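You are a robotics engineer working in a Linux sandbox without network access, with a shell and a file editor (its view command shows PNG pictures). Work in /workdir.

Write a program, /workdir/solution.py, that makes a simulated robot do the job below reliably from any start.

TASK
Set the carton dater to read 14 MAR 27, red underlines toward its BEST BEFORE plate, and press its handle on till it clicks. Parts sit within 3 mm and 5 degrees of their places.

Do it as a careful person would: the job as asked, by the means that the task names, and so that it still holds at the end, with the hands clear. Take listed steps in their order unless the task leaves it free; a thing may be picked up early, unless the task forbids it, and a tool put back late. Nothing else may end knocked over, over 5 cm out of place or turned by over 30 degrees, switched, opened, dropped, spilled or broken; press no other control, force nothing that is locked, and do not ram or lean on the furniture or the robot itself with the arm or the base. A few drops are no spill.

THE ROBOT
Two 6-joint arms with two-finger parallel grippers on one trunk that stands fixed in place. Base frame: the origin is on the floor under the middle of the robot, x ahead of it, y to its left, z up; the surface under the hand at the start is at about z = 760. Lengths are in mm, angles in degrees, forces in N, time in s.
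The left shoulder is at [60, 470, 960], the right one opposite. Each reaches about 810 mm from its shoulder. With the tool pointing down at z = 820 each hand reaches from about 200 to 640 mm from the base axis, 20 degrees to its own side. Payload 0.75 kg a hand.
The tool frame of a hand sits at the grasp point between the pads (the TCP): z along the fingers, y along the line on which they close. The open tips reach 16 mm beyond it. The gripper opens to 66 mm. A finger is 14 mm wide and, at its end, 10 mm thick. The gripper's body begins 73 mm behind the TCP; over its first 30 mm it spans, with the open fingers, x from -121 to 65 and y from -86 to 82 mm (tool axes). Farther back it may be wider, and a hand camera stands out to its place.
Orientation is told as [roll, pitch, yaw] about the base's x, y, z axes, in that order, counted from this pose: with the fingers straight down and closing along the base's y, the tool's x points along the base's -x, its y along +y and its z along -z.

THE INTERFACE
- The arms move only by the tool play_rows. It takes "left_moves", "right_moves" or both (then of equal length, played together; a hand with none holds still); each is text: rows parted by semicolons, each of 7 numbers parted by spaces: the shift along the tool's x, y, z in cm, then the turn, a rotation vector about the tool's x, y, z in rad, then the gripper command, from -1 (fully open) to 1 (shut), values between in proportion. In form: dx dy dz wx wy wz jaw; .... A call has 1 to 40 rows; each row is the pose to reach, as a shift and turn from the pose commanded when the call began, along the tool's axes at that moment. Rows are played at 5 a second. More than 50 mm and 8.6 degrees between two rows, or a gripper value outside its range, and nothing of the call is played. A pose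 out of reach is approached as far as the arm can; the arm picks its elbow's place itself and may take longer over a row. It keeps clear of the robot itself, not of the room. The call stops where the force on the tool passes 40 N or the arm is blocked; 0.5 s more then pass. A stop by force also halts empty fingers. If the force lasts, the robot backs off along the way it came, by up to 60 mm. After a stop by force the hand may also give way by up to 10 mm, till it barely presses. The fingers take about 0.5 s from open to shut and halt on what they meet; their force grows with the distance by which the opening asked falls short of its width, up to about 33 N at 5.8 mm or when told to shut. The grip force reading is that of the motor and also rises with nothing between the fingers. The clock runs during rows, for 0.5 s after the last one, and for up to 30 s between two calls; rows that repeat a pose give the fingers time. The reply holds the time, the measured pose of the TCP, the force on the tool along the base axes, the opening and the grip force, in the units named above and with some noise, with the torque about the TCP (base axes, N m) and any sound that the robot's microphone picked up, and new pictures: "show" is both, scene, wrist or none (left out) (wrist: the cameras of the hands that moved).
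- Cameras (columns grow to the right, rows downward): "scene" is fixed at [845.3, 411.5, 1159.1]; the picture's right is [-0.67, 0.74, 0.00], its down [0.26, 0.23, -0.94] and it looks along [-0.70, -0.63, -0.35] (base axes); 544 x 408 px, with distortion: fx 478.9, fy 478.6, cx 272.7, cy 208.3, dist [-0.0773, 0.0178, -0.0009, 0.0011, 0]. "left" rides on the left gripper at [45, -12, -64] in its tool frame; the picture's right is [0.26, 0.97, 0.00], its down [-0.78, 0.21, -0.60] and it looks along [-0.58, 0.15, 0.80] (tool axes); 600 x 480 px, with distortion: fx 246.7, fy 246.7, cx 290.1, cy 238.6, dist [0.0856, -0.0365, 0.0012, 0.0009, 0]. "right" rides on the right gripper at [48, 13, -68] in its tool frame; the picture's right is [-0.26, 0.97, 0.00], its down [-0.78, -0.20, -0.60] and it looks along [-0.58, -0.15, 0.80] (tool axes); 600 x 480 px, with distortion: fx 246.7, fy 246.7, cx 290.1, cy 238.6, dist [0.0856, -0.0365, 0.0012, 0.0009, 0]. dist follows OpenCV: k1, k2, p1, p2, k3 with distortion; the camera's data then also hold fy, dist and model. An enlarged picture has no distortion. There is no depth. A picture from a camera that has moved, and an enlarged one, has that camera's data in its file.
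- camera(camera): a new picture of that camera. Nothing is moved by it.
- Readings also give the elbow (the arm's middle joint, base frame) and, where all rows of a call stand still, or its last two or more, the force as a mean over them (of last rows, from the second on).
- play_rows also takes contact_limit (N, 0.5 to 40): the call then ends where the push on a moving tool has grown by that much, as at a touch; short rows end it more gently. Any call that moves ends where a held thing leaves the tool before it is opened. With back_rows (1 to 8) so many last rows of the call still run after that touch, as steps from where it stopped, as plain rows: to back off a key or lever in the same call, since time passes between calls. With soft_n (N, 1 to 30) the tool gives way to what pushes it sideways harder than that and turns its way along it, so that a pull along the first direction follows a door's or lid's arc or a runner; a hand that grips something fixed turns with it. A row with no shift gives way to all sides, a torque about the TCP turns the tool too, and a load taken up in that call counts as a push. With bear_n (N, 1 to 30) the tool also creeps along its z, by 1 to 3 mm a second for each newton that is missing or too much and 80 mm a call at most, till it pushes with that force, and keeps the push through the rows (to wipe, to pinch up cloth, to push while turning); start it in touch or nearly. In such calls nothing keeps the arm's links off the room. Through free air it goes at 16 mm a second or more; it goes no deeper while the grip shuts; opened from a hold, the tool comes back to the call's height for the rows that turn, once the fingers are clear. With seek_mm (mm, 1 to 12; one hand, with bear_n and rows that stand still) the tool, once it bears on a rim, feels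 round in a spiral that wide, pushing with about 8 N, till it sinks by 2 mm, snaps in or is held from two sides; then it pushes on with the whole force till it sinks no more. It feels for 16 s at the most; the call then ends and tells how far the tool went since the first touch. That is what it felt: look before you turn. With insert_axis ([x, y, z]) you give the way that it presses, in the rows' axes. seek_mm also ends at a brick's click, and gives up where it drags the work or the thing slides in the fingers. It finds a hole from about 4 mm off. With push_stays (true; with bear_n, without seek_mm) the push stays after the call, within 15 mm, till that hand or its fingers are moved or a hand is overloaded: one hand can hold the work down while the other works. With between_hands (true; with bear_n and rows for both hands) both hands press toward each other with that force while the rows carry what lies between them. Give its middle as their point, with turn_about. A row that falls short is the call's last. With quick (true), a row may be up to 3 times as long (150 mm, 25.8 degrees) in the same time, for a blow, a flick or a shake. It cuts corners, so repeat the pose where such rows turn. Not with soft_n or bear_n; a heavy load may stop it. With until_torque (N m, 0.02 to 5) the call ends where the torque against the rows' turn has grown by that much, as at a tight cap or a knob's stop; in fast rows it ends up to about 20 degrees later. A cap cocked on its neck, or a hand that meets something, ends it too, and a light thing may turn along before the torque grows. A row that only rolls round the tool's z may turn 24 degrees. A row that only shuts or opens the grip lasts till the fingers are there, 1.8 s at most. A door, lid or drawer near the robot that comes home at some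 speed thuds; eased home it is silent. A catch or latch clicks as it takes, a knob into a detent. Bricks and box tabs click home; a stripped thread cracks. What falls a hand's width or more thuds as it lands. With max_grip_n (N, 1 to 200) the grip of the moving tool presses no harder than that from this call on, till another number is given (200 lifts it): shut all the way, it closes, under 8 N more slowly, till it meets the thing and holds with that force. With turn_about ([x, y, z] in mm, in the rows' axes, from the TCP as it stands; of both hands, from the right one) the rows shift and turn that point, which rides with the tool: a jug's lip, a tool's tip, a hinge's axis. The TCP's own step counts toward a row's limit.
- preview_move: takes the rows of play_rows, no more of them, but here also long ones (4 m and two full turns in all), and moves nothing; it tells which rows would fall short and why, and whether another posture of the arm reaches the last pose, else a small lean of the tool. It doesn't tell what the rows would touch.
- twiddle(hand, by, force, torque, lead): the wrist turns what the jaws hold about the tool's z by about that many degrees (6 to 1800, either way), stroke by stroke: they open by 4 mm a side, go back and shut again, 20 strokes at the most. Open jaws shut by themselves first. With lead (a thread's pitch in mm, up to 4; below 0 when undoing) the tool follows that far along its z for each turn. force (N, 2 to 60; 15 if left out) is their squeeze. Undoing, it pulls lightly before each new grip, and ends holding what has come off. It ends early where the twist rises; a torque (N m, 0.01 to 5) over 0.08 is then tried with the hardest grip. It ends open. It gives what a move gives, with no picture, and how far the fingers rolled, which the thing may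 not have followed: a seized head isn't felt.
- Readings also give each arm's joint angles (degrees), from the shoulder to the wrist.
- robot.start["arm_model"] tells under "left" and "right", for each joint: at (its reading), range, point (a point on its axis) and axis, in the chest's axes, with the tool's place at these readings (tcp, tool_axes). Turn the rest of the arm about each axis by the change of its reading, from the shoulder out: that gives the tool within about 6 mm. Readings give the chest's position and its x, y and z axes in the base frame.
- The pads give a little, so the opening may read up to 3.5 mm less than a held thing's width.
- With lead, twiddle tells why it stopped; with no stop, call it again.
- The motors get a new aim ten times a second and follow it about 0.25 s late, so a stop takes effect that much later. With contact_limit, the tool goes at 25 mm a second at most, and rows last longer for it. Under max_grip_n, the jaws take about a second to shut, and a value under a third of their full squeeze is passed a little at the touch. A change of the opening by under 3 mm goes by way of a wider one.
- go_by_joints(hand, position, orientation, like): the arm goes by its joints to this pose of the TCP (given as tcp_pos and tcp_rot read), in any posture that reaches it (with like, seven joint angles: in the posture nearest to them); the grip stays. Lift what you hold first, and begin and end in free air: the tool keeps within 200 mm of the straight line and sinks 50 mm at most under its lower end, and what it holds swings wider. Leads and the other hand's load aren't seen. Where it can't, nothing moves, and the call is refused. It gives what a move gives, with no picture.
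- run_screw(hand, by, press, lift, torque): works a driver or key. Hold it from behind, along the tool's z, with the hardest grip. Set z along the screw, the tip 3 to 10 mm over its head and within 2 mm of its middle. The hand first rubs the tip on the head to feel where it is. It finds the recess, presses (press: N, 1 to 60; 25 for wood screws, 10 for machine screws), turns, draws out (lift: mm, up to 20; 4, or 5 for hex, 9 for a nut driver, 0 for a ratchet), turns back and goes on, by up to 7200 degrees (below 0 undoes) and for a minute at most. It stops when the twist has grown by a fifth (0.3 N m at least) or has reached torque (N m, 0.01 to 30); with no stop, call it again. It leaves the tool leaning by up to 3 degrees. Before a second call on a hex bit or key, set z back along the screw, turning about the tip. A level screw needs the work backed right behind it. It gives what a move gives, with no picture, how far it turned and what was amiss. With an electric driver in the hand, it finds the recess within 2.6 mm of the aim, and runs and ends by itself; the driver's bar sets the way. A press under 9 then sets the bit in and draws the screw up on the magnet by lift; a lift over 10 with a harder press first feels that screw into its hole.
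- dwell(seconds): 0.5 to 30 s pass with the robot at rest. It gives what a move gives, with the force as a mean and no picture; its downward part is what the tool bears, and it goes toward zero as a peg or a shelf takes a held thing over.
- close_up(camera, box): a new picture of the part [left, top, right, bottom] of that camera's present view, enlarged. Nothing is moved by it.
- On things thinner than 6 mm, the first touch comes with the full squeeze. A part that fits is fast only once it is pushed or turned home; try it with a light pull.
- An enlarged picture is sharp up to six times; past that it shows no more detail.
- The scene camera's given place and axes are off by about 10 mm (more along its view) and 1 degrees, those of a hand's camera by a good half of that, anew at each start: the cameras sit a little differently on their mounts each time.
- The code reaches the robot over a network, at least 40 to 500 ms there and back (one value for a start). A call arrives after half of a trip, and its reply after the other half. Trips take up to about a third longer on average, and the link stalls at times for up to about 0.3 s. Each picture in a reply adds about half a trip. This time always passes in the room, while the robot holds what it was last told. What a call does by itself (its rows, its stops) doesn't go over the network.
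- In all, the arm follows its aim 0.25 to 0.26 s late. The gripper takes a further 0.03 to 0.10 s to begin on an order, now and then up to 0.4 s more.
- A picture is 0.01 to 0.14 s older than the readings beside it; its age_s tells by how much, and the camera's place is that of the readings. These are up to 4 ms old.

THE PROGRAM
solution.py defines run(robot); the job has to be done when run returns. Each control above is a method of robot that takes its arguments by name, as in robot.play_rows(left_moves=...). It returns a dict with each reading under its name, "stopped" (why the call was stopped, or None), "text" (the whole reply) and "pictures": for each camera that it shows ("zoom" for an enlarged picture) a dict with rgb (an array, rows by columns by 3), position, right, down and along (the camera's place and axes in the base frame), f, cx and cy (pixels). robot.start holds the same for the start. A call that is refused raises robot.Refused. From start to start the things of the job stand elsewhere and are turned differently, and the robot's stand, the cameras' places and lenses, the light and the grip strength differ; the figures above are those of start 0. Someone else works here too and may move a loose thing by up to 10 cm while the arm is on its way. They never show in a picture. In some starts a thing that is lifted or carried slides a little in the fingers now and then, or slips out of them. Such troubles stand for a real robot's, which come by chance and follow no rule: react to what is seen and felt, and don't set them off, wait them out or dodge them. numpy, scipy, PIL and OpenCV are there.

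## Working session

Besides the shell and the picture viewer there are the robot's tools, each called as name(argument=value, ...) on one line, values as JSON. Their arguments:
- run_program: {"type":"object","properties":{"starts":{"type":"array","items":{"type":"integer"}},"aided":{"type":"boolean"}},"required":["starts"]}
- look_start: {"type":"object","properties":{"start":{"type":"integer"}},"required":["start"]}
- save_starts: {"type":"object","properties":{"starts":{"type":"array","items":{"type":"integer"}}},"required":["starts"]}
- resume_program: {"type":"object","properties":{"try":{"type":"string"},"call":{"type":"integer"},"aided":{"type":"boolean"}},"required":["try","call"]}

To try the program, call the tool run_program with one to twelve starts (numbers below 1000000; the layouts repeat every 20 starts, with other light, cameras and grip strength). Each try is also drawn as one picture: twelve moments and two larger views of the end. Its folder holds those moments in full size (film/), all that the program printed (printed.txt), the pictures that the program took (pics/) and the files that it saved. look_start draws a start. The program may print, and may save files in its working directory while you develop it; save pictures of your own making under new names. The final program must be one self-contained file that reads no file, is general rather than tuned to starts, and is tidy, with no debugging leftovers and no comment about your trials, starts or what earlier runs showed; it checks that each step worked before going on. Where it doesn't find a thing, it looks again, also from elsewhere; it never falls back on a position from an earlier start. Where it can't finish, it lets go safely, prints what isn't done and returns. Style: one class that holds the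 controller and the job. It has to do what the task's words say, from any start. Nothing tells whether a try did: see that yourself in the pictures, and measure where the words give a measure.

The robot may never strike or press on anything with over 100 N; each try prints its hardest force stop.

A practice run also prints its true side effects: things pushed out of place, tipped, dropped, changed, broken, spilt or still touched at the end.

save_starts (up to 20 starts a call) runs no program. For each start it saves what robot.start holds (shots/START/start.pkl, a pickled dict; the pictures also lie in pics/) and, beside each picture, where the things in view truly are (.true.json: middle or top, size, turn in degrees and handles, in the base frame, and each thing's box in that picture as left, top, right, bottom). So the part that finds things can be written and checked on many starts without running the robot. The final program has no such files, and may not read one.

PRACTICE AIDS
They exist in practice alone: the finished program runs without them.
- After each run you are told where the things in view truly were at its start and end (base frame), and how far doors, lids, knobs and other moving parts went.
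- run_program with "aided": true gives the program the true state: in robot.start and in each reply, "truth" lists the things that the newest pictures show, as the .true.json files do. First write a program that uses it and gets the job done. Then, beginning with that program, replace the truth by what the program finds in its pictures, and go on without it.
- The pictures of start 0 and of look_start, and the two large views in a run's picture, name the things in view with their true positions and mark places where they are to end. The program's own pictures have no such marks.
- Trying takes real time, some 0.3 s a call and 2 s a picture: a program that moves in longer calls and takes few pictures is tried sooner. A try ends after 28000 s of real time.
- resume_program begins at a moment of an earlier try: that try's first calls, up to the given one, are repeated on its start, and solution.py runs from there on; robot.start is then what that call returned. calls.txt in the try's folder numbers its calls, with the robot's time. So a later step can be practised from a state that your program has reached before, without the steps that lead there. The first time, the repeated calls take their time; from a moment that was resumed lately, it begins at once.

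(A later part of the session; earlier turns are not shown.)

```bash
cd /workdir/src; cat c_vision.py
```

```text
# ------------------------------------------------------------------------------------ vision
# A view has an image, a focal length, a centre, a pose, and a mask of what the fingers hide.


def pixels(view, points):
    """Where points, given in the camera's frame, fall in the picture."""
    return points[..., :2] / np.maximum(points[..., 2:], 1.0) * view.focal + view.centre


def project(view, points):
    return pixels(view, apply(inv(view.pose), points))


def on_plane(view, spots, height):
    """The points at this height that these pixels show."""
    rays = np.c_[(spots - view.centre) / view.focal, np.ones(len(spots))] @ view.pose[:3, :3].T
    return view.pose[:3, 3] + rays * (height - view.pose[2, 3]) / np.minimum(rays[:, 2:], -0.05)


def sample(image, spots, outside=0.0):
    spots = np.clip(spots, -1e4, 1e4).astype(np.float32)
    return cv2.remap(image, spots[..., 0], spots[..., 1], cv2.INTER_LINEAR, borderValue=(outside,) * 3)


def blind(view, spots):
    return sample(view.mask, spots[None], 1.0)[0] > 0


def finger_mask(view, tips, width):
    mask = np.zeros(view.image.shape[:2], np.float32)
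    for side, corners in finger_lines(width - 1.5, 60):
        corners = np.r_[corners + (0, 0, 1.0), [(-40, side * 80, -60)]]
        cv2.fillConvexPoly(mask, cv2.convexHull(project(view, apply(tips, corners)).astype(np.int32)), 1.0)
    mask[:3] = mask[-3:] = mask[:, :3] = mask[:, -3:] = 1.0
    return mask


def edge_normals(view, seen, edges):
    """The edges' pixels, and in the picture their directions and their ways out."""
    spots = pixels(view, apply(seen, edges[:, :3]))
    along = unit(pixels(view, apply(seen, edges[:, :3] + 0.1 * edges[:, 3:6])) - spots)
    out = pixels(view, apply(seen, edges[:, :3] + 0.1 * edges[:, 6:9])) - spots
    normals = along[:, ::-1] * (-1, 1)
    return spots, along, normals * np.sign((out * normals).sum(1))[:, None]


def strength(change, colours):
    return np.where(colours.any(-1), (change * colours).sum(-1), 0.6 * size(change))


def best_offsets(view, where, edges, grid, blur):
    """The part's pose after each offset of the grid, those first whose edges fit the picture best."""
    seen = inv(view.pose) @ where
    edges = edges[::1 + len(edges) // 160]
    sigma = max(0.8, blur * view.focal / max(seen[2, 3], 30.0))
    smooth = cv2.GaussianBlur(view.image, (0, 0), sigma)
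    normals = edge_normals(view, seen, edges)[2]
    moved = seen @ grid
    spots = pixels(view, edges[:, :3] @ moved[:, :3, :3].transpose(0, 2, 1) + moved[:, None, :3, 3])
    change = sum(sample(cv2.Sobel(smooth, cv2.CV_32F, 1 - axis, axis) * (1 - view.mask[..., None]), spots)
                 * normals[:, axis, None] for axis in (0, 1))
    scores = np.clip(strength(change * sigma / 8, edges[:, 9:]), -6, 12).mean(1)
    return where @ grid[np.argsort(-scores)[:20]]


def seek_edges(view, seen, edges, reach):
    """Looks across each edge, up to reach pixels, for the step of colour that it stands for."""
    spots, along, normals = edge_normals(view, seen, edges)
    steps = np.arange(-np.ceil(reach) - 2, np.ceil(reach) + 2.01, 0.5)
    line = spots[:, None] + steps[:, None] * normals[:, None]
    profile = sum(sample(view.image, line + shift * along[:, None]) for shift in (-1, 0, 1)) / 3
    slope = strength((profile[:, 4:] + profile[:, 3:-1] - profile[:, 1:-3] - profile[:, :-4]) / 3,
                     edges[:, None, 9:])
    before, here, after, steps = slope[:, :-2], slope[:, 1:-1], slope[:, 2:], steps[3:-3]
    peaks = (here >= before) & (here > after) & (here > 3.0)
    merit = peaks * np.sqrt(abs(here)) * np.exp(-0.5 * (steps / reach) ** 2)
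    best = (np.arange(len(edges)), merit.argmax(1))
    shift = steps[best[1]] + 0.25 * (before - after)[best] / np.minimum((before - 2 * here + after)[best], -1e-6)
    found = merit.max(1) > 0
    return normals, (spots * normals).sum(1) + shift * found, found, ~blind(view, spots)


def fit_edges(view, where, edges, reaches, spread, prior=None):
    """Fits a part's pose to the picture, looking for its edges less far (in mm) in each round.

    spread tells how far, along and about the part's axes, the pose is expected to lie from the prior.
    """
    seen = inv(view.pose) @ where
    prior = seen if prior is None else inv(view.pose) @ prior
    scale = view.focal / max(np.median(apply(seen, edges[:, :3])[:, 2]), 30.0) if len(edges) else 1.0
    if len(edges) < 12 or seen[2, 3] < 20:
        return SimpleNamespace(pose=where, score=0.0, count=0, edges=edges, good=np.zeros(len(edges), bool))
    stiffness, noise = np.diag(1 / np.square(spread)), max(0.4, 0.1 * scale)
    for reach in reaches:
        reach = max(2.0, reach * scale)
        normals, targets, found, clear = seek_edges(view, seen, edges, reach)
        for round_ in range(4):
            points = apply(seen, edges[:, :3])
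            misses = targets - (pixels(view, points) * normals).sum(1)
            pull = (np.c_[normals, -(normals * points[:, :2]).sum(1) / points[:, 2]]
                    * view.focal / points[:, 2:]) @ seen[:3, :3]
            slopes = np.c_[pull, np.radians(np.cross(edges[:, :3], pull))]
            tolerance = max(1.5 * noise, 0.7 * reach / (1 + round_))
            weights = (found & clear) / (1 + (misses / tolerance) ** 2) ** 2 / (8 * noise**2)
            step = np.linalg.solve(slopes.T @ (slopes * weights[:, None]) + stiffness,
                                   slopes.T @ (weights * misses) - stiffness @ twist(inv(prior) @ seen))
            seen = seen @ pose(step[:3], step[3:])
    good = found & clear & (abs(misses) < 2.5 * noise)
    return SimpleNamespace(pose=view.pose @ seen, score=good.sum() / max(clear.sum(), 30), count=good.sum(),
                           edges=edges, good=good)


def blobs(view, mask, height, gap):
    """The pose, length and width of each patch of the mask, taken to lie at this height."""
    mask = cv2.morphologyEx((mask & (view.mask == 0)).astype(np.uint8), cv2.MORPH_CLOSE, np.ones((gap, gap)))
    for contour in cv2.findContours(mask, cv2.RETR_EXTERNAL, cv2.CHAIN_APPROX_NONE)[0]:
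        if len(contour) >= 10:
            points = on_plane(view, contour[:, 0].astype(float), height)
            (x, y), (length, width), yaw = cv2.minAreaRect(points[:, :2].astype(np.float32))
            if 150 < x < 660 and abs(y) < 640:
                yield flat(x, y, height, yaw + 90 * (length < width)), max(length, width), min(length, width)


def red_bars(view, height):
    """The poses of the red patches that may be the frame's plate or the handle's grip."""
    red, green, blue = cv2.GaussianBlur(view.image, (0, 0), 0.8).transpose(2, 0, 1) + 8
    return [where for where, length, width in blobs(view, (red > 1.5 * green) & (red > 1.5 * blue), height, 5)
            if 55 < length < 150 and 8 < width < 45]


def rests(form, where, others):
    """Whether a part can be here: neither in the air nor in the table or in another part."""
    points = apply(where, corners(form.boxes))
    middle = apply(where, (form.boxes[0].low + form.boxes[0].high) / 2)[None]
    return -8 < points[:, 2].min() - TABLE < 42 and all(gap(middle, *other) > 3 for other in others)


def find_large(view, name, form, tilt, others=()):
    """Finds the frame by its red plate, the handle by its red grip or the case by its brown."""
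    height = TABLE + form.height
    if name == "case":
        red, green, blue = cv2.GaussianBlur(view.image, (0, 0), 0.8).transpose(2, 0, 1) + 8
        brown = (red > 1.15 * green) & (red < 2.1 * green) & (green < 1.5 * blue) & (green < 135)
        guesses = [where for where, length, width in blobs(view, brown, height, 7)
                   if 130 < length < 230 and 85 < width < 155]
        grid = offsets((28, 4), (28, 4), (24, 12), (9, 3))
    else:
        guesses = red_bars(view, height)
        grid = offsets((30, 2.5), (10, 2.5), (24, 12), (4, 2))
    if name == "frame":
        guesses = [where @ flat(0, 0, 0, yaw) @ pose((0, 21, 0)) for where in guesses for yaw in (0, 180)]
    fits = []
    for guess in guesses:
        for start in best_offsets(view, guess, visible_edges(form, guess, view, others, False), grid, 1.8)[:9:3]:
            fit = SimpleNamespace(pose=start)
            for fine, reaches in ((False, (6, 4, 2.5, 1.5)), (True, (1.0, 0.8, 0.6))):
                fit = fit_edges(view, fit.pose, visible_edges(form, fit.pose, view, others, fine), reaches,
                                (30, 30, 20, tilt, tilt, 10), start)
            if fit.score > 0.6 and fit.count > 0.55 * len(fit.edges):
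                fits.append(fit)
    return max(fits, key=lambda fit: fit.count, default=None)


TOP_GRID = np.stack(np.meshgrid(np.arange(-12, 12.1, 0.5), np.arange(-15, 15.1, 0.5)), -1)


def top_pattern(name):
    """How a block's top looks in green light, two pixels to the mm."""
    canvas = np.ones((8 * 49, 8 * 37), np.float32)
    for figure in (outlines(GLYPHS[name]), [UNDERLINE]):
        cv2.fillPoly(canvas, [np.round((corners + (9, 12)) * 16 + 3.5).astype(np.int32) for corners in figure], 0.0)
    return cv2.resize(canvas, (37, 49), interpolation=cv2.INTER_AREA)


PATTERNS = {name: top_pattern(name) for name in GLYPHS}


def read_top(view, where):
    """For each glyph, how well a block's top near this pose matches it, and the pose that matches."""
    points = apply(where, np.dstack([TOP_GRID, np.zeros(TOP_GRID.shape[:2])]))
    grain = max(apply(inv(view.pose), where[:3, 3])[2], 30.0) / view.focal
    patch = sample(cv2.GaussianBlur(view.image[..., 1], (0, 0), max(0.3, 0.2 / grain)), project(view, points))
    readings = []
    for name, pattern in PATTERNS.items():
        match = cv2.matchTemplate(patch, cv2.GaussianBlur(pattern, (0, 0), max(0.5, 1.6 * grain)),
                                  cv2.TM_CCOEFF_NORMED)
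        _, score, _, (column, row) = cv2.minMaxLoc(match)
        readings.append(SimpleNamespace(name=name, score=score, pose=where @ pose((column / 2 - 3, row / 2 - 3, 0))))
    return sorted(readings, key=lambda reading: -reading.score)


def find_blocks(view):
    """Finds the blocks that stand upright by their red underlines, and reads their glyphs."""
    height = TABLE + 36
    span = int(4.5 * view.focal / (view.pose[2, 3] - height)) * 2 + 1
    redness = cv2.GaussianBlur(view.image[..., 0] - view.image[..., 1], (0, 0), 0.6)
    ridges = cv2.morphologyEx(redness, cv2.MORPH_TOPHAT, cv2.getStructuringElement(cv2.MORPH_ELLIPSE, (span, span)))
    found = []
    for level in (25, 45, 70):
        for where, length, width in blobs(view, ridges > level, height, 1):
            if 9 < length < 19 and width < 4.5 and all(size(apply(inv(block.pose) @ where, (0, 9.5, 0))[:2]) > 22
                                                       or block.score < 0.85 for block in found):
                guesses = [where @ flat(0, 0, 0, yaw + turn) @ pose((0, 9.5, 0))
                           for yaw in (0, 180) for turn in (-5, 0, 5)]
                found.append(max((read_top(view, guess)[0] for guess in guesses), key=lambda block: block.score))
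    blocks = []
    for block in sorted(found, key=lambda block: -block.score):
        if block.score > 0.8 and all(size(block.pose[:2, 3] - other.pose[:2, 3]) > 14 for other in blocks):
            blocks.append(block)
    return blocks


TUMBLES = Rotation.random(6000, random_state=0).as_matrix()
COMPASS = np.array([(np.cos(angle), np.sin(angle)) for angle in np.radians(np.arange(0, 360, 15))])
BLOCK_MIDDLE = np.array([0, 0, -14.0])
WOBBLES = np.array([pose(BLOCK_MIDDLE + 0.8 * wobble[:3], 6 * wobble[3:]) @ pose(-BLOCK_MIDDLE)
                    for wobble in np.random.default_rng(0).normal(size=(1500, 6))])


def wooden_patches(view, others):
    """The outlines of the patches that have a block's colour and size but are none of the others."""
    red, green, blue = cv2.GaussianBlur(view.image, (0, 0), 0.8).transpose(2, 0, 1)
    wood = (red - blue > 0.13 * red + 4) & (green - blue > 0.42 * (red - blue))
    _, labels, stats, _ = cv2.connectedComponentsWithStats((red > 1.8 * green + 6).astype(np.uint8))
    rubber = stats[labels, cv2.CC_STAT_AREA] < (18 * view.focal / (view.pose[2, 3] - TABLE - 45)) ** 2
    wood = cv2.morphologyEx(((wood | rubber) & (view.mask == 0)).astype(np.uint8), cv2.MORPH_CLOSE, np.ones((5, 5)))
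    for form, where in others:
        for part in (part for part in form.boxes if part.wooden):
            spots = project(view, apply(where, corners([part], 1.5)))
            cv2.fillConvexPoly(wood, cv2.convexHull(spots.astype(np.int32)), 0)
    wood = cv2.morphologyEx(wood, cv2.MORPH_OPEN, np.ones((3, 3)))
    for contour in cv2.findContours(wood, cv2.RETR_EXTERNAL, cv2.CHAIN_APPROX_NONE)[0]:
        ground = on_plane(view, contour[:, 0].astype(float), TABLE + 20)[:, :2].astype(np.float32)
        if 250 < cv2.contourArea(cv2.convexHull(ground)) < 1700:
            yield contour[:, 0].astype(float)


def tumbled_blocks(view, contour):
    """The poses of a block, well apart from each other, whose outlines come nearest to this one."""
    rays = np.c_[(contour - view.centre) / view.focal, np.ones(len(contour))]
    facing = pose(turn=np.degrees(np.cross((0, 0, 1), unit(rays.mean(0)))))
    rays = rays @ facing[:3, :3]
    reaches = (rays[:, :2] / rays[:, 2:] @ COMPASS.T).max(0)
    points = TUMBLES @ (corners(BLOCK_BOXES, -1.0) - BLOCK_MIDDLE).T
    nearness = 1 + points[:, 2:] / size(on_plane(view, contour, TABLE + 20).mean(0) - view.pose[:3, 3])
    spans = (COMPASS @ (points[:, :2] / nearness)).max(2) + 1.1
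    centring = COMPASS @ np.linalg.pinv(COMPASS)
    seen, models = reaches - reaches @ centring, spans - spans @ centring
    distances = models @ seen / (seen @ seen)
    chosen = []
    for index in np.argsort(size(models - distances[:, None] * seen))[:400]:
        if len(chosen) < 40 and all(np.sum(TUMBLES[index] * TUMBLES[other]) < 2.9 for other in chosen):
            chosen.append(index)
            shift = np.linalg.pinv(COMPASS) @ (reaches * distances[index] - spans[index])
            where = pose((*shift, distances[index]))
            where[:3, :3] = TUMBLES[index]
            yield view.pose @ facing @ where @ pose(-BLOCK_MIDDLE)


def reads(view, name, where):
    """Whether a part shows no other glyph than its own."""
    return name not in GLYPHS or lean(where) > 30 or read_top(view, where)[0].name == name


def settled(view, form, where):
    """A measured pose, made level if it nearly is, and otherwise kept out of the table."""
    if not askew(where):
        return levelled(where)
    ray = view.pose[:3, 3] - where[:3, 3]
    return pose(ray / ray[2] * max(0, TABLE - apply(where, corners(form.boxes, -0.7))[:, 2].min())) @ where


def find_fallen(view, name, others, hints=()):
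    """Finds a part in any pose in which it may rest on the table or on other parts."""
    form, fits = SHAPES[name], []
    if name == "handle":
        guesses = [bar @ pose(turn=(roll, 0, 0)) @ pose((0, 0, 9.6)) for height in (15, 50)
                   for bar in red_bars(view, TABLE + height) for roll in range(-150, 151, 25)]
        grid, blur, rounds = offsets((16, 4), (6, 3), (6, 3), (6, 6)), 1.8, ((5, 3, 2), (1.2, 0.8, 0.6))
    else:
        guesses = [where for contour in wooden_patches(view, others) for where in tumbled_blocks(view, contour)]
        grid, blur, rounds = WOBBLES, 0.5, ((1.5, 1.0), (0.6, 0.4, 0.4))
    for guess in (*hints, *guesses):
        fit = SimpleNamespace(pose=best_offsets(view, guess, visible_edges(form, guess, view), grid, blur)[0])
        for reaches in rounds:
            fit = fit_edges(view, fit.pose, visible_edges(form, fit.pose, view, others), reaches, (10,) * 6, guess)
        if fit.score > 0.72 and fit.count > 110 and rests(form, fit.pose, others) and reads(view, name, fit.pose):
            fits.append(fit)
    return max(fits, key=lambda fit: fit.count * fit.score**2, default=None)
```

```bash
cd /workdir/src; sed -n 1,330p d_ctrl.py
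```

```text
# ------------------------------------------------------------------------------------- grips
# A grip is the pose of the fingertips in a part's frame. Costs of 100 or more mean: it will not do.

FAR = 500.0  # farther from the robot than this, unknown things may stand on the table
BODY = box((-125, -86, -200), (64, 82, -89))  # the gripper's body, in the frame of the tips
REGRASP = 45.0  # the cost of leaving a fallen part on its side for one more try


def grasp(depth, yaw, tilt, shift=0):
    """A grip at a depth under a part's top; shift and tilt go toward the camera's side of the hand."""
    return flat(0, 0, -depth, yaw) @ DOWN @ pose((shift, 0, 0), (0, -tilt, 0))


def grips(name):
    """The ways of holding a standing part, each with what speaks against it."""
    if name == "handle":
        return [(grasp(14, yaw, tilt, 10), 0) for yaw in (0, 180) for tilt in (0, 15, 30, -15)]
    return [(grasp(depth, yaw, tilt), (depth < 10) + 4 * (yaw % 180 > 0))
            for depth in (10, 7) for yaw in (0, 90, 180, 270) for tilt in (0, 15, 30, -15)]


def righting_grips(name, where):
    """The same for a part that is askew: a block is held by its head or its ends, a lying handle by a post."""
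    if name != "handle":
        by_head = [grasp(7, yaw, tilt) for yaw in (0, 90, 180, 270) for tilt in range(-180, 180, 10)]
        by_ends = [flat(0, 0, -15.5, yaw) @ pose(turn=(roll, 0, 0)) for yaw in range(0, 360, 15) for roll in (-90, 90)]
        return [(grip @ pose((0, 0, beyond)), 2 * (beyond < 0)) for grip in by_head + by_ends for beyond in (3, -1)]
    if lean(where) < 45:
        return grips(name)
    return [(pose((x, 0, 0)) @ grasp(depth, yaw, side * tilt) @ pose((0, 0, 4)), 0)
            for x in (-49, 49) for yaw in (90, 270) for depth in (31, 32.5, 34, 35.5)
            for side in (-1, 1) for tilt in (68, 72, 80, 90, 100, 110, 120)]


def on_table(name, turned):
    """The pose in which a part, turned like this, touches the table over the origin."""
    where = pose(-turned[:3, 3]) @ turned
    return raised(where, TABLE - apply(where, corners(SHAPES[name].boxes))[:, 2].min())


def attitudes(name):
    """The poses in which a fallen part may be set on the table, each with the cost of what is left to do."""
    if name == "handle":
        turns = [((side * tilt, 0, 0), cost) for tilt, cost in ((6, 1), (12, 3), (99, REGRASP)) for side in (-1, 1)]
    else:
        turns = [(tilt * axis, cost) for tilt, cost in ((10, 2), (82, REGRASP), (105, REGRASP)) for axis in RING[::2]]
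    return [(on_table(name, pose(turn=turn)), cost) for turn, cost in [((0, 0, 0), 0)] + turns]


def breadth(name, grip):
    """How wide a part is between the fingers."""
    return grip[:3, 1] ** 2 @ ((9.3, 19.7, 19.2) if name == "handle" else (20.2, 26.2, 31.0))


def opening(name, grip):
    """How far the fingers open around a part; a fallen block may have little room beside it."""
    return breadth(name, grip) + (17 if name == "handle" else 12 if lean(grip @ DOWN) < 37 else 9)


def way_off(name, where, grip):
    """The shift by which the open fingers leave a part: upward, unless the handle's bar is over them."""
    if name == "handle" and lean(where) < 45 < lean(grip @ DOWN):
        return -40 * unit((where @ grip)[:3, 2] * (1, 1, 0))
    return np.array([0, 0, 32.0])


FINGER_GRID = np.array([(x, side, out * max(10, 1.5 + 0.4 * up), up)
                        for up in (0, 4, 9, 14, 20, 26, 38, 52) for side in (-1, 1) for out in (0, 1)
                        for x in (-max(7, 5 + 0.32 * up), 0, max(7, 5 + 0.22 * up))])
BODY_POINTS = np.array([(x, y, z) for x in np.linspace(-125, 64, 5) for y in np.linspace(-86, 82, 5) for z in (-89, -119)]
                       + [(62, y, -72) for y in (-34, 0, 34)])  # the last ones are on the camera


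def hand_points(width):
    """Points on the fingers and on the gripper's body, in the frame of the tips."""
    x, side, out, up = FINGER_GRID.T
    return np.r_[np.c_[x, side * (width / 2 + out), -up], BODY_POINTS]


def slant(tips):
    """The cost of leaning the hand."""
    angle = lean(tips @ DOWN)
    return (angle / 18) ** 2 if angle < 63 else 200.0


def cramping(name, where, grip, others):
    """The cost of having little room for the hand at a part, and on its way off."""
    tips, shift = where @ grip, way_off(name, where, grip)
    points = np.vstack([apply(tips, hand_points(opening(name, grip))) + share * shift for share in (0, 0.2, 0.5, 1)])
    room = gap(points, SHAPES[name], where) if lean(where) > 45 else np.inf
    points = np.r_[points, apply(tips, hand_points(breadth(name, grip)))]
    body = apply(tips, BODY_POINTS)
    room = min(room, points[:, 2].min() - TABLE, (body[:, 2].min() - TABLE - 8) / 4)
    for form, other in others:
        room = min(room, gap(points, form, other), distance(apply(inv(tips) @ other, corners(form.boxes)), BODY))
    reckless = np.any((body[:, 0] > FAR) & (body[:, 2] < TABLE + 70))
    return 100 * (room < 0.5) + max(0, 3.5 - room) ** 2 + 15 * reckless


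# --------------------------------------------------------------------------------------- job

CLEAR_HEIGHT = TABLE + 85  # whatever travels stays above this
CARRY_HEIGHT = TABLE + 52  # but a load goes lower where it can, so that it would not fall far
FINEST = np.array([0.05, 0, 0, 0.12, 0.12, 0.35])  # smaller turns of the joints are not tried
SHOULDER_ONLY = np.arange(6) == 1
RELAY = 10.0  # the cost of putting a part down and taking it again
STILL = (8, 8, 4, 0.3, 0.3, 8)  # spread of the pose of a part that stands level
LOOSE = (8, 8, 8, 4, 4, 4)  # and of one that is askew
IN_HAND = np.array([(4, 0.5, 4), (0.7, 8, 0.7)])  # the pads leave a part free to slide and to pivot only
NEARBY = offsets((7, 1), (7, 1), (9, 4.5), (6, 3))
CLOSE_BY = offsets((3, 0.6), (3, 0.6), (2, 2), (1.5, 1.5))
SLID = offsets((9, 1), z=(9, 1), turn=(24, 3), axis=(0, 1, 0))


class Dater:
    """Controls both arms and does the job. A step that goes wrong raises RuntimeError."""

    def __init__(self, robot):
        self.robot = robot
        self.reply = robot.start
        self.things = {}  # the poses of the loose parts that are known
        self.traces = {}  # where the parts that are lost were last
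        self.strays = set()  # the parts that have been lost, and so may have fallen over
        self.attempts = {name: [] for name in SEATS}  # the closing axes with which a part was not got hold of
        self.fitted = []
        self.clicked = False
        self.sightings = []
        self.taken_spots = []
        self.brink = None  # the table is known to reach this near to the robot
        self.arms = [self.new_arm(hand) for hand in HANDS]

    def new_arm(self, hand):
        picture = self.reply["pictures"][hand]
        given = inv(read_pose(self.reply, hand)) @ self.camera_pose(picture)
        camera = pose((47.5, -12.6 * SIDE[hand], -68))
        camera[:3, :3] = given[:3, :3]
        return SimpleNamespace(
            hand=hand, command=None, width=66.0, trail=np.array([FRICTION, FRICTION]), offsets=np.zeros(6),
            given=given, camera=inv(TIPS) @ camera, mount=np.zeros(3), balance=np.ones(3),
            lens=(picture["f"], np.array([picture["cx"], picture["cy"]])), holds=None, hold=None,
            nearness=0.0, catches=0, righting=False, stopped=False)

    def call(self, control, **arguments):
        """Uses one of the robot's controls, and listens for the handle's catch."""
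        try:
            reply = getattr(self.robot, control)(**arguments)
        except self.robot.Refused as refusal:
            raise RuntimeError(f"{control} was refused: {refusal}") from None
        if set(DATE) <= set(self.fitted):
            self.clicked |= any(sound in str(reply.get("heard")) for sound in ("snap", "click"))
        return reply

    # ------------------------------------------------------------------------------ moving

    def joints(self, arm):
        return backward(arm.hand, read_pose(self.reply, arm.hand))

    def tips_at(self, arm, joints):
        return forward(arm.hand, joints + arm.offsets) @ TIPS

    def tips(self, arm):
        return self.tips_at(arm, self.joints(arm))

    def solve(self, arm, tips):
        return backward(arm.hand, tips @ inv(TIPS)) - arm.offsets

    def strain(self, arm, tips):
        """How awkward a pose is for an arm: 0 if it is easy, 100 or more if it is out of reach."""
        _, shoulder, elbow, roll, pitch, spin = self.solve(arm, tips)
        within = 31 < elbow < 160 and shoulder < 66 and abs(roll) < 85 and 12 < pitch < 120 and abs(spin) < 168
        off_trunk = size(apply(tips @ inv(TIPS), (0, 0, -WRIST))[:2]) > 200
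        return (100 * (not (within and off_trunk)) + (max(0, 62 - elbow) / 10) ** 2
                + (max(0, abs(spin) - 145) / 20) ** 2 + (max(0, 35 - pitch) / 15) ** 2)

    def aim(self, arm, joints, ways=np.zeros(6)):
        """The command that brings the soft joints here when they come by these ways (-1, 0 or 1)."""
        spread = size((forward(arm.hand, joints)[:3, 3] - SHOULDER[arm.hand])[:2])
        sag = np.array([0, -spread / 310, -0.35, 0, 0, 0])
        falling, rising = arm.trail
        return joints + sag + np.where(ways > 0, rising, np.where(ways < 0, -falling, (rising - falling) / 2))

    def anchor(self, arm, joints):
        """Goes by joints, which makes the commanded pose known again."""
        command = self.aim(arm, joints)
        tool = forward(arm.hand, command)
        angles = Rotation.from_matrix((tool @ DOWN)[:3, :3]).as_euler("xyz", degrees=True)
        self.reply = self.call("go_by_joints", hand=arm.hand, position=tool[:3, 3].tolist(),
                               orientation=angles.tolist(), like=list(self.reply[arm.hand + "_joint angles"]))
        arm.command, arm.stopped = command, False

    def play(self, arm, commands):
        """Plays joint commands as rows, with further rows where a step would be too long."""
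        rows, last = [], arm.command
        for command in commands:
            step = twist(inv(forward(arm.hand, last)) @ forward(arm.hand, command))
            count = 1 + int(max(size(step[:3]) / 46, size(step[3:]) / 8.2))
            rows += [last + (command - last) * (index + 1) / count for index in range(count)]
            last = command
        jaw = 1 - arm.width / 33
        while rows:
            count = 1
            while count < min(40, len(rows)) and abs(rows[count] - arm.command).sum() < 170:
                count += 1
            origin = inv(forward(arm.hand, arm.command))
            steps = [twist(origin @ forward(arm.hand, row)) for row in rows[:count]]
            text = "; ".join(" ".join(f"{value:.5f}" for value in (*step[:3] / 10, *np.radians(step[3:]), jaw))
                             for step in steps)
            self.reply = self.call("play_rows", **{arm.hand + "_moves": text}, show="none")
            arm.command, rows = rows[count - 1], rows[count:]
            if self.reply["stopped"]:
                arm.command, arm.stopped = self.aim(arm, self.joints(arm)), True
                raise RuntimeError(f"the {arm.hand} arm was {self.reply['stopped']}")

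    def learn(self, arm, aimed, ways):
        """Learns the friction from how far the joints have stayed short in free air."""
        short = (aimed - self.joints(arm)) * ways
        arm.trail += 0.6 * np.clip(short, -FRICTION, FRICTION) * [ways < 0, ways > 0]
        arm.trail = np.clip(arm.trail, -0.2 * FRICTION, 3 * FRICTION)

    def follow(self, arm, path, free=True):
        """Leads the joints along a path against their friction."""
        steps = np.diff([self.joints(arm)] + path, axis=0)
        steps[-1] = steps[-3:].sum(0)
        ways = np.sign(steps) * (abs(steps) > 0.01)
        commands = [self.aim(arm, joints, way) for joints, way in zip(path, ways)]
        self.play(arm, commands + commands[-1:] * 2 + [self.aim(arm, path[-1])])
        if free:
            self.learn(arm, path[-1], ways[-1])

    def nudge(self, arm, turn, free=True):
        """Turns some joints a little, and leaves the others to their friction."""
        aimed, ways = self.joints(arm) + turn, np.sign(turn)
        push, rest = (np.where(ways, self.aim(arm, aimed, way), arm.command) for way in (ways, 0 * ways))
        self.play(arm, [push] * 3 + [rest])
        if free:
            self.learn(arm, aimed, ways)

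    def line(self, arm, start, goal, step):
        """Joint angles along a straight line of the fingertips, setting off and arriving gently."""
        first, last = self.solve(arm, start), self.solve(arm, goal)
        count = 1 + int(1.5 * max(size(goal[:3, 3] - start[:3, 3]) / step, size(twist(inv(start) @ goal)[3:]) / 7.5,
                                  abs(last - first).max() / 7.5))
        path = []
        for share in np.linspace(0, 1, count + 1)[1:]:
            share = share**2 * (3 - 2 * share)
            between = self.tips_at(arm, first + share * (last - first))
            between[:3, 3] = start[:3, 3] + share * (goal[:3, 3] - start[:3, 3])
            path.append(self.solve(arm, between))
        return path

    def move(self, arm, goal, step=12.0, free=True):
        self.follow(arm, self.line(arm, self.tips(arm), goal, step), free)

    def lowest(self, arm, tips):
        """The height of the lowest point of a hand and of what it holds."""
        points = hand_points(arm.width)
        if arm.holds:
            points = np.r_[points, apply(arm.hold, corners(SHAPES[arm.holds].boxes))]
        return apply(tips, points)[:, 2].min()

    def travel(self, arm, goal):
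        """Goes up, across and down to the goal, once the other arm has made room."""
        other = self.arms[arm is self.arms[0]]
        if self.tips(other)[1, 3] * SIDE[other.hand] < 330:
            self.park(other)
        self.cross(arm, goal)

    def safe_height(self, arm, start, goal):
        """How high a hand and its load have to stay on their way."""
        if not arm.holds or arm.righting:
            return CLEAR_HEIGHT
        load = np.vstack([apply(self.tips_at(arm, joints) @ arm.hold, corners(SHAPES[arm.holds].boxes))
                          for joints in self.line(arm, start, goal, 20.0)])
        tall = [where[:2, 3] for where in self.things.values() if where[2, 3] > CARRY_HEIGHT - 8]
        if load[:, 0].max() > FAR or any(size(load[:, :2] - spot).min() < 110 for spot in tall):
            return CLEAR_HEIGHT
        return CARRY_HEIGHT

    def cross(self, arm, goal):
        start, step = self.tips(arm), 16.0 if arm.holds else 40.0
        if size(goal[:2, 3] - start[:2, 3]) > 12 or size(twist(inv(start) @ goal)[3:]) > 10:
            height = self.safe_height(arm, start, goal)

            def lifted(tips):
                return raised(tips, max(0, height - self.lowest(arm, tips)))

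            across = [self.solve(arm, lifted(self.tips_at(arm, joints)))
                      for joints in self.line(arm, lifted(start), lifted(goal), step)]
            path = self.line(arm, start, lifted(start), 20.0) + across + self.line(arm, lifted(goal), goal, 20.0)
        else:
            path = self.line(arm, start, goal, 20.0)
        self.follow(arm, path)
        if size(self.tips(arm)[:3, 3] - goal[:3, 3]) > 20:
            arm.stopped = True
            raise RuntimeError(f"the {arm.hand} arm did not get where it should")

    def resting(self, arm):
        return flat(340, 380 * SIDE[arm.hand], 960) @ DOWN

    def park(self, arm):
        self.cross(arm, self.resting(arm))

    def miss(self, arm, joints, goal, point):
        """How far a point that rides with the tips is from its goal: x, y, z and yaw."""
        tips = self.tips_at(arm, joints)
        return np.r_[apply(goal, point) - apply(tips, point), twist(goal @ inv(tips))[5]]

    def correction(self, arm, goal, point):
        """The turns of the joints that take that miss away; the elbow is too coarse for this."""
        joints, trials = self.joints(arm), np.diag((1, 1, 0, 0.4, 1, 1))
        miss = self.miss(arm, joints, goal, point)
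        slopes = np.array([miss - self.miss(arm, joints + trial, goal, point) for trial in trials]).T
        turn = np.linalg.lstsq(slopes, miss, rcond=None)[0] @ trials
        return turn * (abs(turn) > FINEST)

    def line_up(self, arm, goal, point=(0, 0, 0)):
        """Brings the hand to where the shoulder alone would lower it onto the goal."""
        for _ in range(8):
            turn = self.correction(arm, goal, point) * ~SHOULDER_ONLY
            if not turn.any():
                return
            self.nudge(arm, turn)

    def lower(self, arm, goal, entry, point=(0, 0, 0), overshoot=0.0):
        """Lowers the hand, most exactly at the height of entry, till it is at the goal or is held up.

        Tells how far above the goal it stays.
        """
        def step(to):
            return self.correction(arm, raised(goal, max(to, -overshoot)), point) * SHOULDER_ONLY
```

```bash
cd /workdir/src; sed -n 331,600p d_ctrl.py
```

```text
        def height():
            return -self.miss(arm, self.joints(arm), goal, point)[2]

        self.line_up(arm, raised(goal, entry), point)
        self.nudge(arm, step(entry - 5), free=False)
        stalls = 0
        while height() > 1.5 - overshoot / 2 and stalls < 3:
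            last = height()
            level = last if arm.holds else max(0, last - 4.5)  # a held part is led by its hole
            sideways = self.correction(arm, raised(goal, level), point) * ~SHOULDER_ONLY
            self.nudge(arm, step(last - 4.5 - 1.5 * stalls) + sideways, free=False)
            stalls = stalls + 1 if last - height() < 0.7 else 0
        return height()

    def set_jaws(self, arm, width):
        if width != arm.width:
            arm.width = width
            self.play(arm, [arm.command] * 3)

    # ----------------------------------------------------------------------------- looking

    def camera_pose(self, picture):
        matrix = pose(picture["position"])
        matrix[:3, :3] = Rotation.from_matrix(np.c_[picture["right"], picture["down"], picture["along"]]).as_matrix()
        return matrix

    def eye(self, arm, tips):
        return tips @ pose(turn=arm.mount) @ arm.camera

    def photograph(self, arm, points=None):
        """Takes the whole picture, or an enlarged one of these points."""
        low, extent = np.zeros(2), np.array([600.0, 480.0])
        if points is not None:
            focal, centre = arm.lens
            seen = apply(inv(self.eye(arm, self.tips(arm))), points)
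            spots = np.clip(seen[:, :2] / np.maximum(seen[:, 2:], 1) * focal * 1.03 + centre, 0, extent)
            part = extent * np.clip((np.ptp(spots, axis=0) / extent).max(), 0.18, 1)
            low, extent = np.clip((spots.min(0) + spots.max(0) - part) / 2, 0, extent - part), part
        reply = self.call("close_up", camera=arm.hand, box=[int(value) for value in (*low, *(low + extent))])
        return reply["pictures"]["zoom"]

    def view_of(self, arm, picture):
        joints = backward(arm.hand, self.camera_pose(picture) @ inv(arm.given))
        tips = self.tips_at(arm, joints)
        view = SimpleNamespace(image=(picture["rgb"] * arm.balance).astype(np.float32), focal=picture["f"],
                               centre=np.array([picture["cx"], picture["cy"]]), pose=self.eye(arm, tips),
                               tips=tips, joints=joints)
        view.mask = finger_mask(view, tips, self.reply[arm.hand + "_grip_width"])
        return view

    def look(self, arm, point, radius):
        return self.view_of(arm, self.photograph(arm, point + radius * RING))

    def look_at(self, arm, points, where, margin):
        """An enlarged view of some points of a part, with a margin around them."""
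        points = apply(where, points)
        return self.view_of(arm, self.photograph(arm, np.vstack([points + shift for shift in margin * RING])))

    def vantage(self, arm, point, reach, turn=0.0):
        """A pose from which the camera has a free view of a point, leaning as little as it may."""
        x, y = point[:2] - SHOULDER[arm.hand][:2]
        stand_off = flat(0, 0, 0, turn) @ DOWN @ pose(np.array([0.26, 0, -1]) * reach - arm.camera[:3, 3])
        choices = [flat(*point, np.degrees(np.arctan2(y, x))) @ pose(turn=(0, -tilt, 0)) @ stand_off
                   for tilt in range(0, 50, 7)]
        choices = [raised(tips, max(0, CLEAR_HEIGHT - self.lowest(arm, tips))) for tips in choices]
        costs = [self.strain(arm, tips) + 0.3 * index for index, tips in enumerate(choices)]
        return choices[np.argmin(costs)] if min(costs) < 50 else None

    def places(self, name):
        return [self.things["frame"] @ seat for seat in SEATS[name]]

    def form(self, name):
        return frame_with(self.fitted) if name == "frame" else SHAPES[name]

    def known(self, but=None):
        """The shapes and poses of the parts that stand about."""
        return [(self.form(name), where) for name, where in self.things.items() if name != but]

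    def others(self, name, arm, view):
        """The parts that may hide a part in this view."""
        held = [] if arm.holds in (None, name) else [(SHAPES[arm.holds], view.tips @ arm.hold)]
        return self.known(name) + held

    def track(self, arm, view, name, guess, grid, spread=STILL):
        """Measures a part that is within a grid of offsets from the guess."""
        form = BLANK if arm.righting and name in GLYPHS else self.form(name)
        others = self.others(name, arm, view)
        edges = visible_edges(form, guess, view, others)
        edges = edges[~blind(view, project(view, apply(guess, edges[:, :3])))] if len(edges) else edges
        starts = [guess, *best_offsets(view, guess, edges, grid, 0.7)[:7:3]] if len(edges) > 20 else [guess]
        fits = []
        for start in starts:
            fit = SimpleNamespace(pose=start)
            for reaches in ((2, 1.2), (0.7, 0.4, 0.4)):
                fit = fit_edges(view, fit.pose, visible_edges(form, fit.pose, view, others), reaches, spread, guess)
            fits.append(fit)
        return max(fits, key=lambda fit: fit.count)

    def forget(self, name, trace):
        self.things.pop(name, None)
        self.traces[name] = trace[:3, 3]
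        self.strays.add(name)

    def lose(self, name):
        self.forget(name, self.things[name])
        raise RuntimeError(f"part {name} is not where it was expected")

    def observe(self, arm, view, name, grid):
        """Measures a loose part anew, and forgets it if it is gone."""
        where = self.things[name]
        tilt = inv(levelled(where)) @ where
        fit = self.track(arm, view, name, where, inv(tilt) @ grid @ tilt, LOOSE if askew(where) else STILL)
        if fit.score < (0.5 if askew(where) else 0.65) or not reads(view, name, fit.pose):
            self.lose(name)
        self.things[name] = settled(view, SHAPES[name], fit.pose)

    def check_hold(self, arm):
        """Measures how the held part sits between the fingers; if that fails, it is to be set down anew."""
        view = self.look_at(arm, corners(SHAPES[arm.holds].boxes), self.tips(arm) @ arm.hold, 8)
        spread = np.sqrt(IN_HAND**2 @ arm.hold[:3, :3] ** 2).ravel()
        fit = self.track(arm, view, arm.holds, view.tips @ arm.hold, inv(arm.hold) @ SLID @ arm.hold, spread)
        if fit.score > 0.55:
            ray = apply(fit.pose, (0, 0, -SHAPES[arm.holds].height)) - view.pose[:3, 3]
            arm.hold = inv(view.tips) @ pose(ray / abs(ray[2]) * arm.nearness) @ fit.pose
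        elif not arm.righting:
            arm.righting = True
            raise RuntimeError(f"part {arm.holds} is not seen to sit well between the fingers")

    def is_free(self, arm, view, points):
        """Whether the bare table shows at these points, as far as the hand lets them be seen."""
        for form, where in self.others(None, arm, view)[-1:]:
            for part in form.boxes:
                points = points[~behind(part, apply(inv(where), view.pose[:3, 3]), apply(inv(where), points), 3)]
        spots = project(view, points)
        colours = sample(view.image, spots[None])[0][~blind(view, spots)]
        table = np.median(view.image[view.mask == 0], axis=0).mean()
        return np.sum((np.ptp(colours, axis=1) > 0.25 * colours.max(1)) | (colours.max(1) < 0.35 * table)) < 8

    def scan(self, arm, view):
        """Notes every loose part that this view shows standing."""
        busy = self.fitted + [other.holds for other in self.arms]
        for name in ("frame", "case", "handle"):
            fit = None if name in busy else find_large(view, name, self.form(name), 0.5, self.others(name, arm, view))
            if fit is not None and (name != "handle" or rests(SHAPES[name], fit.pose, self.known(name))):
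                self.things[name] = levelled(fit.pose)
        for block in find_blocks(view):
            fit = None if block.name in busy else self.track(arm, view, block.name, block.pose, NEARBY)
            if fit is not None and fit.score > 0.65:
                self.things[block.name] = levelled(fit.pose)

    def seek_fallen(self, arm, view, name):
        """Looks for a part that may lie anyhow; what may be a block gets a closer look."""
        hints = [self.things[name]] if name in self.things else []
        points = [on_plane(view, patch, TABLE + 20).mean(0) for patch in wooden_patches(view, self.known(name))]
        points = [hint[:3, 3] for hint in hints] or sorted(points, key=lambda point: size(point - self.traces[name]))
        for view in [view] if name == "handle" else (self.look(arm, point, 40) for point in points[:4]):
            fit = find_fallen(view, name, self.others(name, arm, view), hints)
            if fit is not None:
                self.things[name] = settled(view, SHAPES[name], fit.pose)
                return

    def search(self, name):
        """Looks where a part was last, then ever farther from there and from changing sides."""
        trace = self.traces.get(name, np.array([380.0, 0.0, TABLE]))[:2]
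        spots = [trace] * 3 + sorted((np.array([x, y]) for x in (310, 430) for y in range(-480, 481, 120)),
                                     key=lambda spot: size(spot - trace))
        for spot, turn in zip(spots, itertools.cycle((0, 70, -70, 0))):
            point = np.r_[spot, TABLE + 25]
            for arm in sorted(self.arms, key=lambda arm: (arm.holds is not None, size(point - SHOULDER[arm.hand]))):
                tips = self.vantage(arm, point, 270, turn)
                if tips is not None:
                    self.travel(arm, tips)
                    self.set_jaws(arm, 0.0 if arm.holds else 66.0)
                    view = self.look(arm, point, 140)
                    self.scan(arm, view)
                    if name != "frame" and name in self.strays:
                        self.seek_fallen(arm, view, name)
                    break
            if name in self.things:
                return
        raise RuntimeError(f"part {name} was not found")

    # -------------------------------------------------------------------------- calibrating

    def calibrate(self):
        for arm in self.arms:
            self.anchor(arm, self.solve(arm, raised(self.resting(arm), 40)))
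        for arm in self.arms:
            pictures = []
            for x, y, z, yaw in ((330, 330, 1020, 0), (440, 240, 1000, -20), (330, 120, 1010, -20)):
                self.travel(arm, flat(x, y * SIDE[arm.hand], z, yaw * SIDE[arm.hand]) @ DOWN)
                pictures.append(self.photograph(arm))
            self.calibrate_camera(arm, pictures)
            for picture, name in itertools.product(pictures, ("frame", "case", "handle")):
                self.sight(arm, self.view_of(arm, picture), name)
        for name in ("frame", "case"):
            if name not in self.things:
                self.search(name)
        for arm in self.arms[::-1]:
            near, far = sorted(("frame", "case"), key=lambda name: size(self.things[name][:3, 3] - SHOULDER[arm.hand]))
            for name, reach, turn in ((far, 270, 0), (near, 280, 0), (near, 200, 125), (near, 250, 65),
                                      (near, 200, 0), (near, 250, -65), (near, 200, -125)):
                tips = self.vantage(arm, self.things[name][:3, 3], reach, turn)
                if tips is not None:
                    self.travel(arm, tips)
                    if not self.sight(arm, self.look(arm, self.things[name][:3, 3], 115), name):
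                        self.sight(arm, self.view_of(arm, self.photograph(arm)), name)
        self.brink = min(apply(where, corners(SHAPES[name].boxes))[:, 0].min() for name, where in self.things.items())
        self.traces = dict.fromkeys(DATE, self.things["case"][:3, 3])
        if "handle" in self.things:
            self.traces["handle"] = self.things.pop("handle")[:3, 3]

    def calibrate_camera(self, arm, pictures):
        """Takes the colour balance from the table and the camera's place from the fingers."""
        colours = np.vstack([picture["rgb"][:200:4, ::4].reshape(-1, 3) for picture in pictures]).astype(float)
        white = np.median(colours[colours.sum(1) >= np.median(colours.sum(1))], axis=0)
        arm.balance = white.mean() / white
        view = self.view_of(arm, pictures[0])
        brightest = np.max([picture["rgb"] for picture in pictures], axis=0)
        view.image, view.mask, view.pose = 16 * np.sqrt(brightest.astype(np.float32)), 0 * view.mask, arm.camera
        edges = finger_edges(self.reply[arm.hand + "_grip_width"])
        fits = [fit_edges(view, start, edges, (2.5, 1.5, 0.8, 0.6), (9, 9, 9, 0.3, 0.3, 0.3))
                for start in best_offsets(view, np.eye(4), edges, offsets((21, 1.5), (21, 1.5), (24, 2)), 0.9)[:8]]
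        arm.camera = pose(-max(fits, key=lambda fit: fit.count).pose[:3, 3]) @ arm.camera

    def sight(self, arm, view, name):
        """Looks for a large part; the frame and the case serve as landmarks for the calibration."""
        fit = find_large(view, name, SHAPES[name], 6.0)
        if fit is None or fit.count < 0.65 * len(fit.edges):
            return False
        if name == "handle":
            self.things[name] = levelled(fit.pose)
            return True
        new = SimpleNamespace(name=name, pose=fit.pose)
        marks = [new] + [sighting.mark for sighting in self.sightings if sighting.mark.name == name]
        sighting = SimpleNamespace(arm=arm, joints=view.joints, seen=inv(view.pose) @ fit.pose, mark=marks[-1])
        self.sightings.append(sighting)
        self.adjust()
        error = self.disagreement(sighting)
        if size(error[:2]) > 10 + abs(error[2]):  # someone has moved it
            sighting.mark, new.pose = new, fit.pose
            self.adjust()
        return True

    def disagreement(self, sighting):
        seen = self.eye(sighting.arm, self.tips_at(sighting.arm, sighting.joints)) @ sighting.seen
        error = inv(sighting.mark.pose) @ seen
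        return twist(error @ flat(0, 0, 0, 180 * (sighting.mark.name == "case" and error[0, 0] < 0)))

    def adjust(self):
        """Fits the joints' offsets and the cameras' turns so that the sightings agree and lie level."""
        marks = list({id(sighting.mark): sighting.mark for sighting in self.sightings}.values())

        def misses(values, tolerance):
            for arm, own in zip(self.arms, values[:18].reshape(2, 9)):
                arm.offsets, arm.mount = own[:6], own[6:]
            for mark, (x, y, yaw) in zip(marks, values[18:].reshape(-1, 3)):
                self.things[mark.name] = mark.pose = flat(x, y, TABLE + SHAPES[mark.name].height, yaw)
            errors = np.array([self.disagreement(sighting) * 220 / size(sighting.seen[:3, 3])
                               for sighting in self.sightings]) / (1, 1, 1.5, 0.6, 0.5, 0.3)
            errors /= (1 + (size(errors)[:, None] / tolerance) ** 2) ** 0.4
            return np.r_[errors.ravel(), values[:18] / np.tile((2, 2, 2, 5, 5, 5, 0.8, 0.8, 0.8), 2)]

        values = np.concatenate([np.zeros(18)] + [np.r_[mark.pose[:2, 3], heading(mark.pose)] for mark in marks])
        for tolerance in (12.0, 4.0):
            values = least_squares(misses, values, x_scale="jac", max_nfev=12, args=(tolerance,)).x
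        misses(values, 4.0)
```

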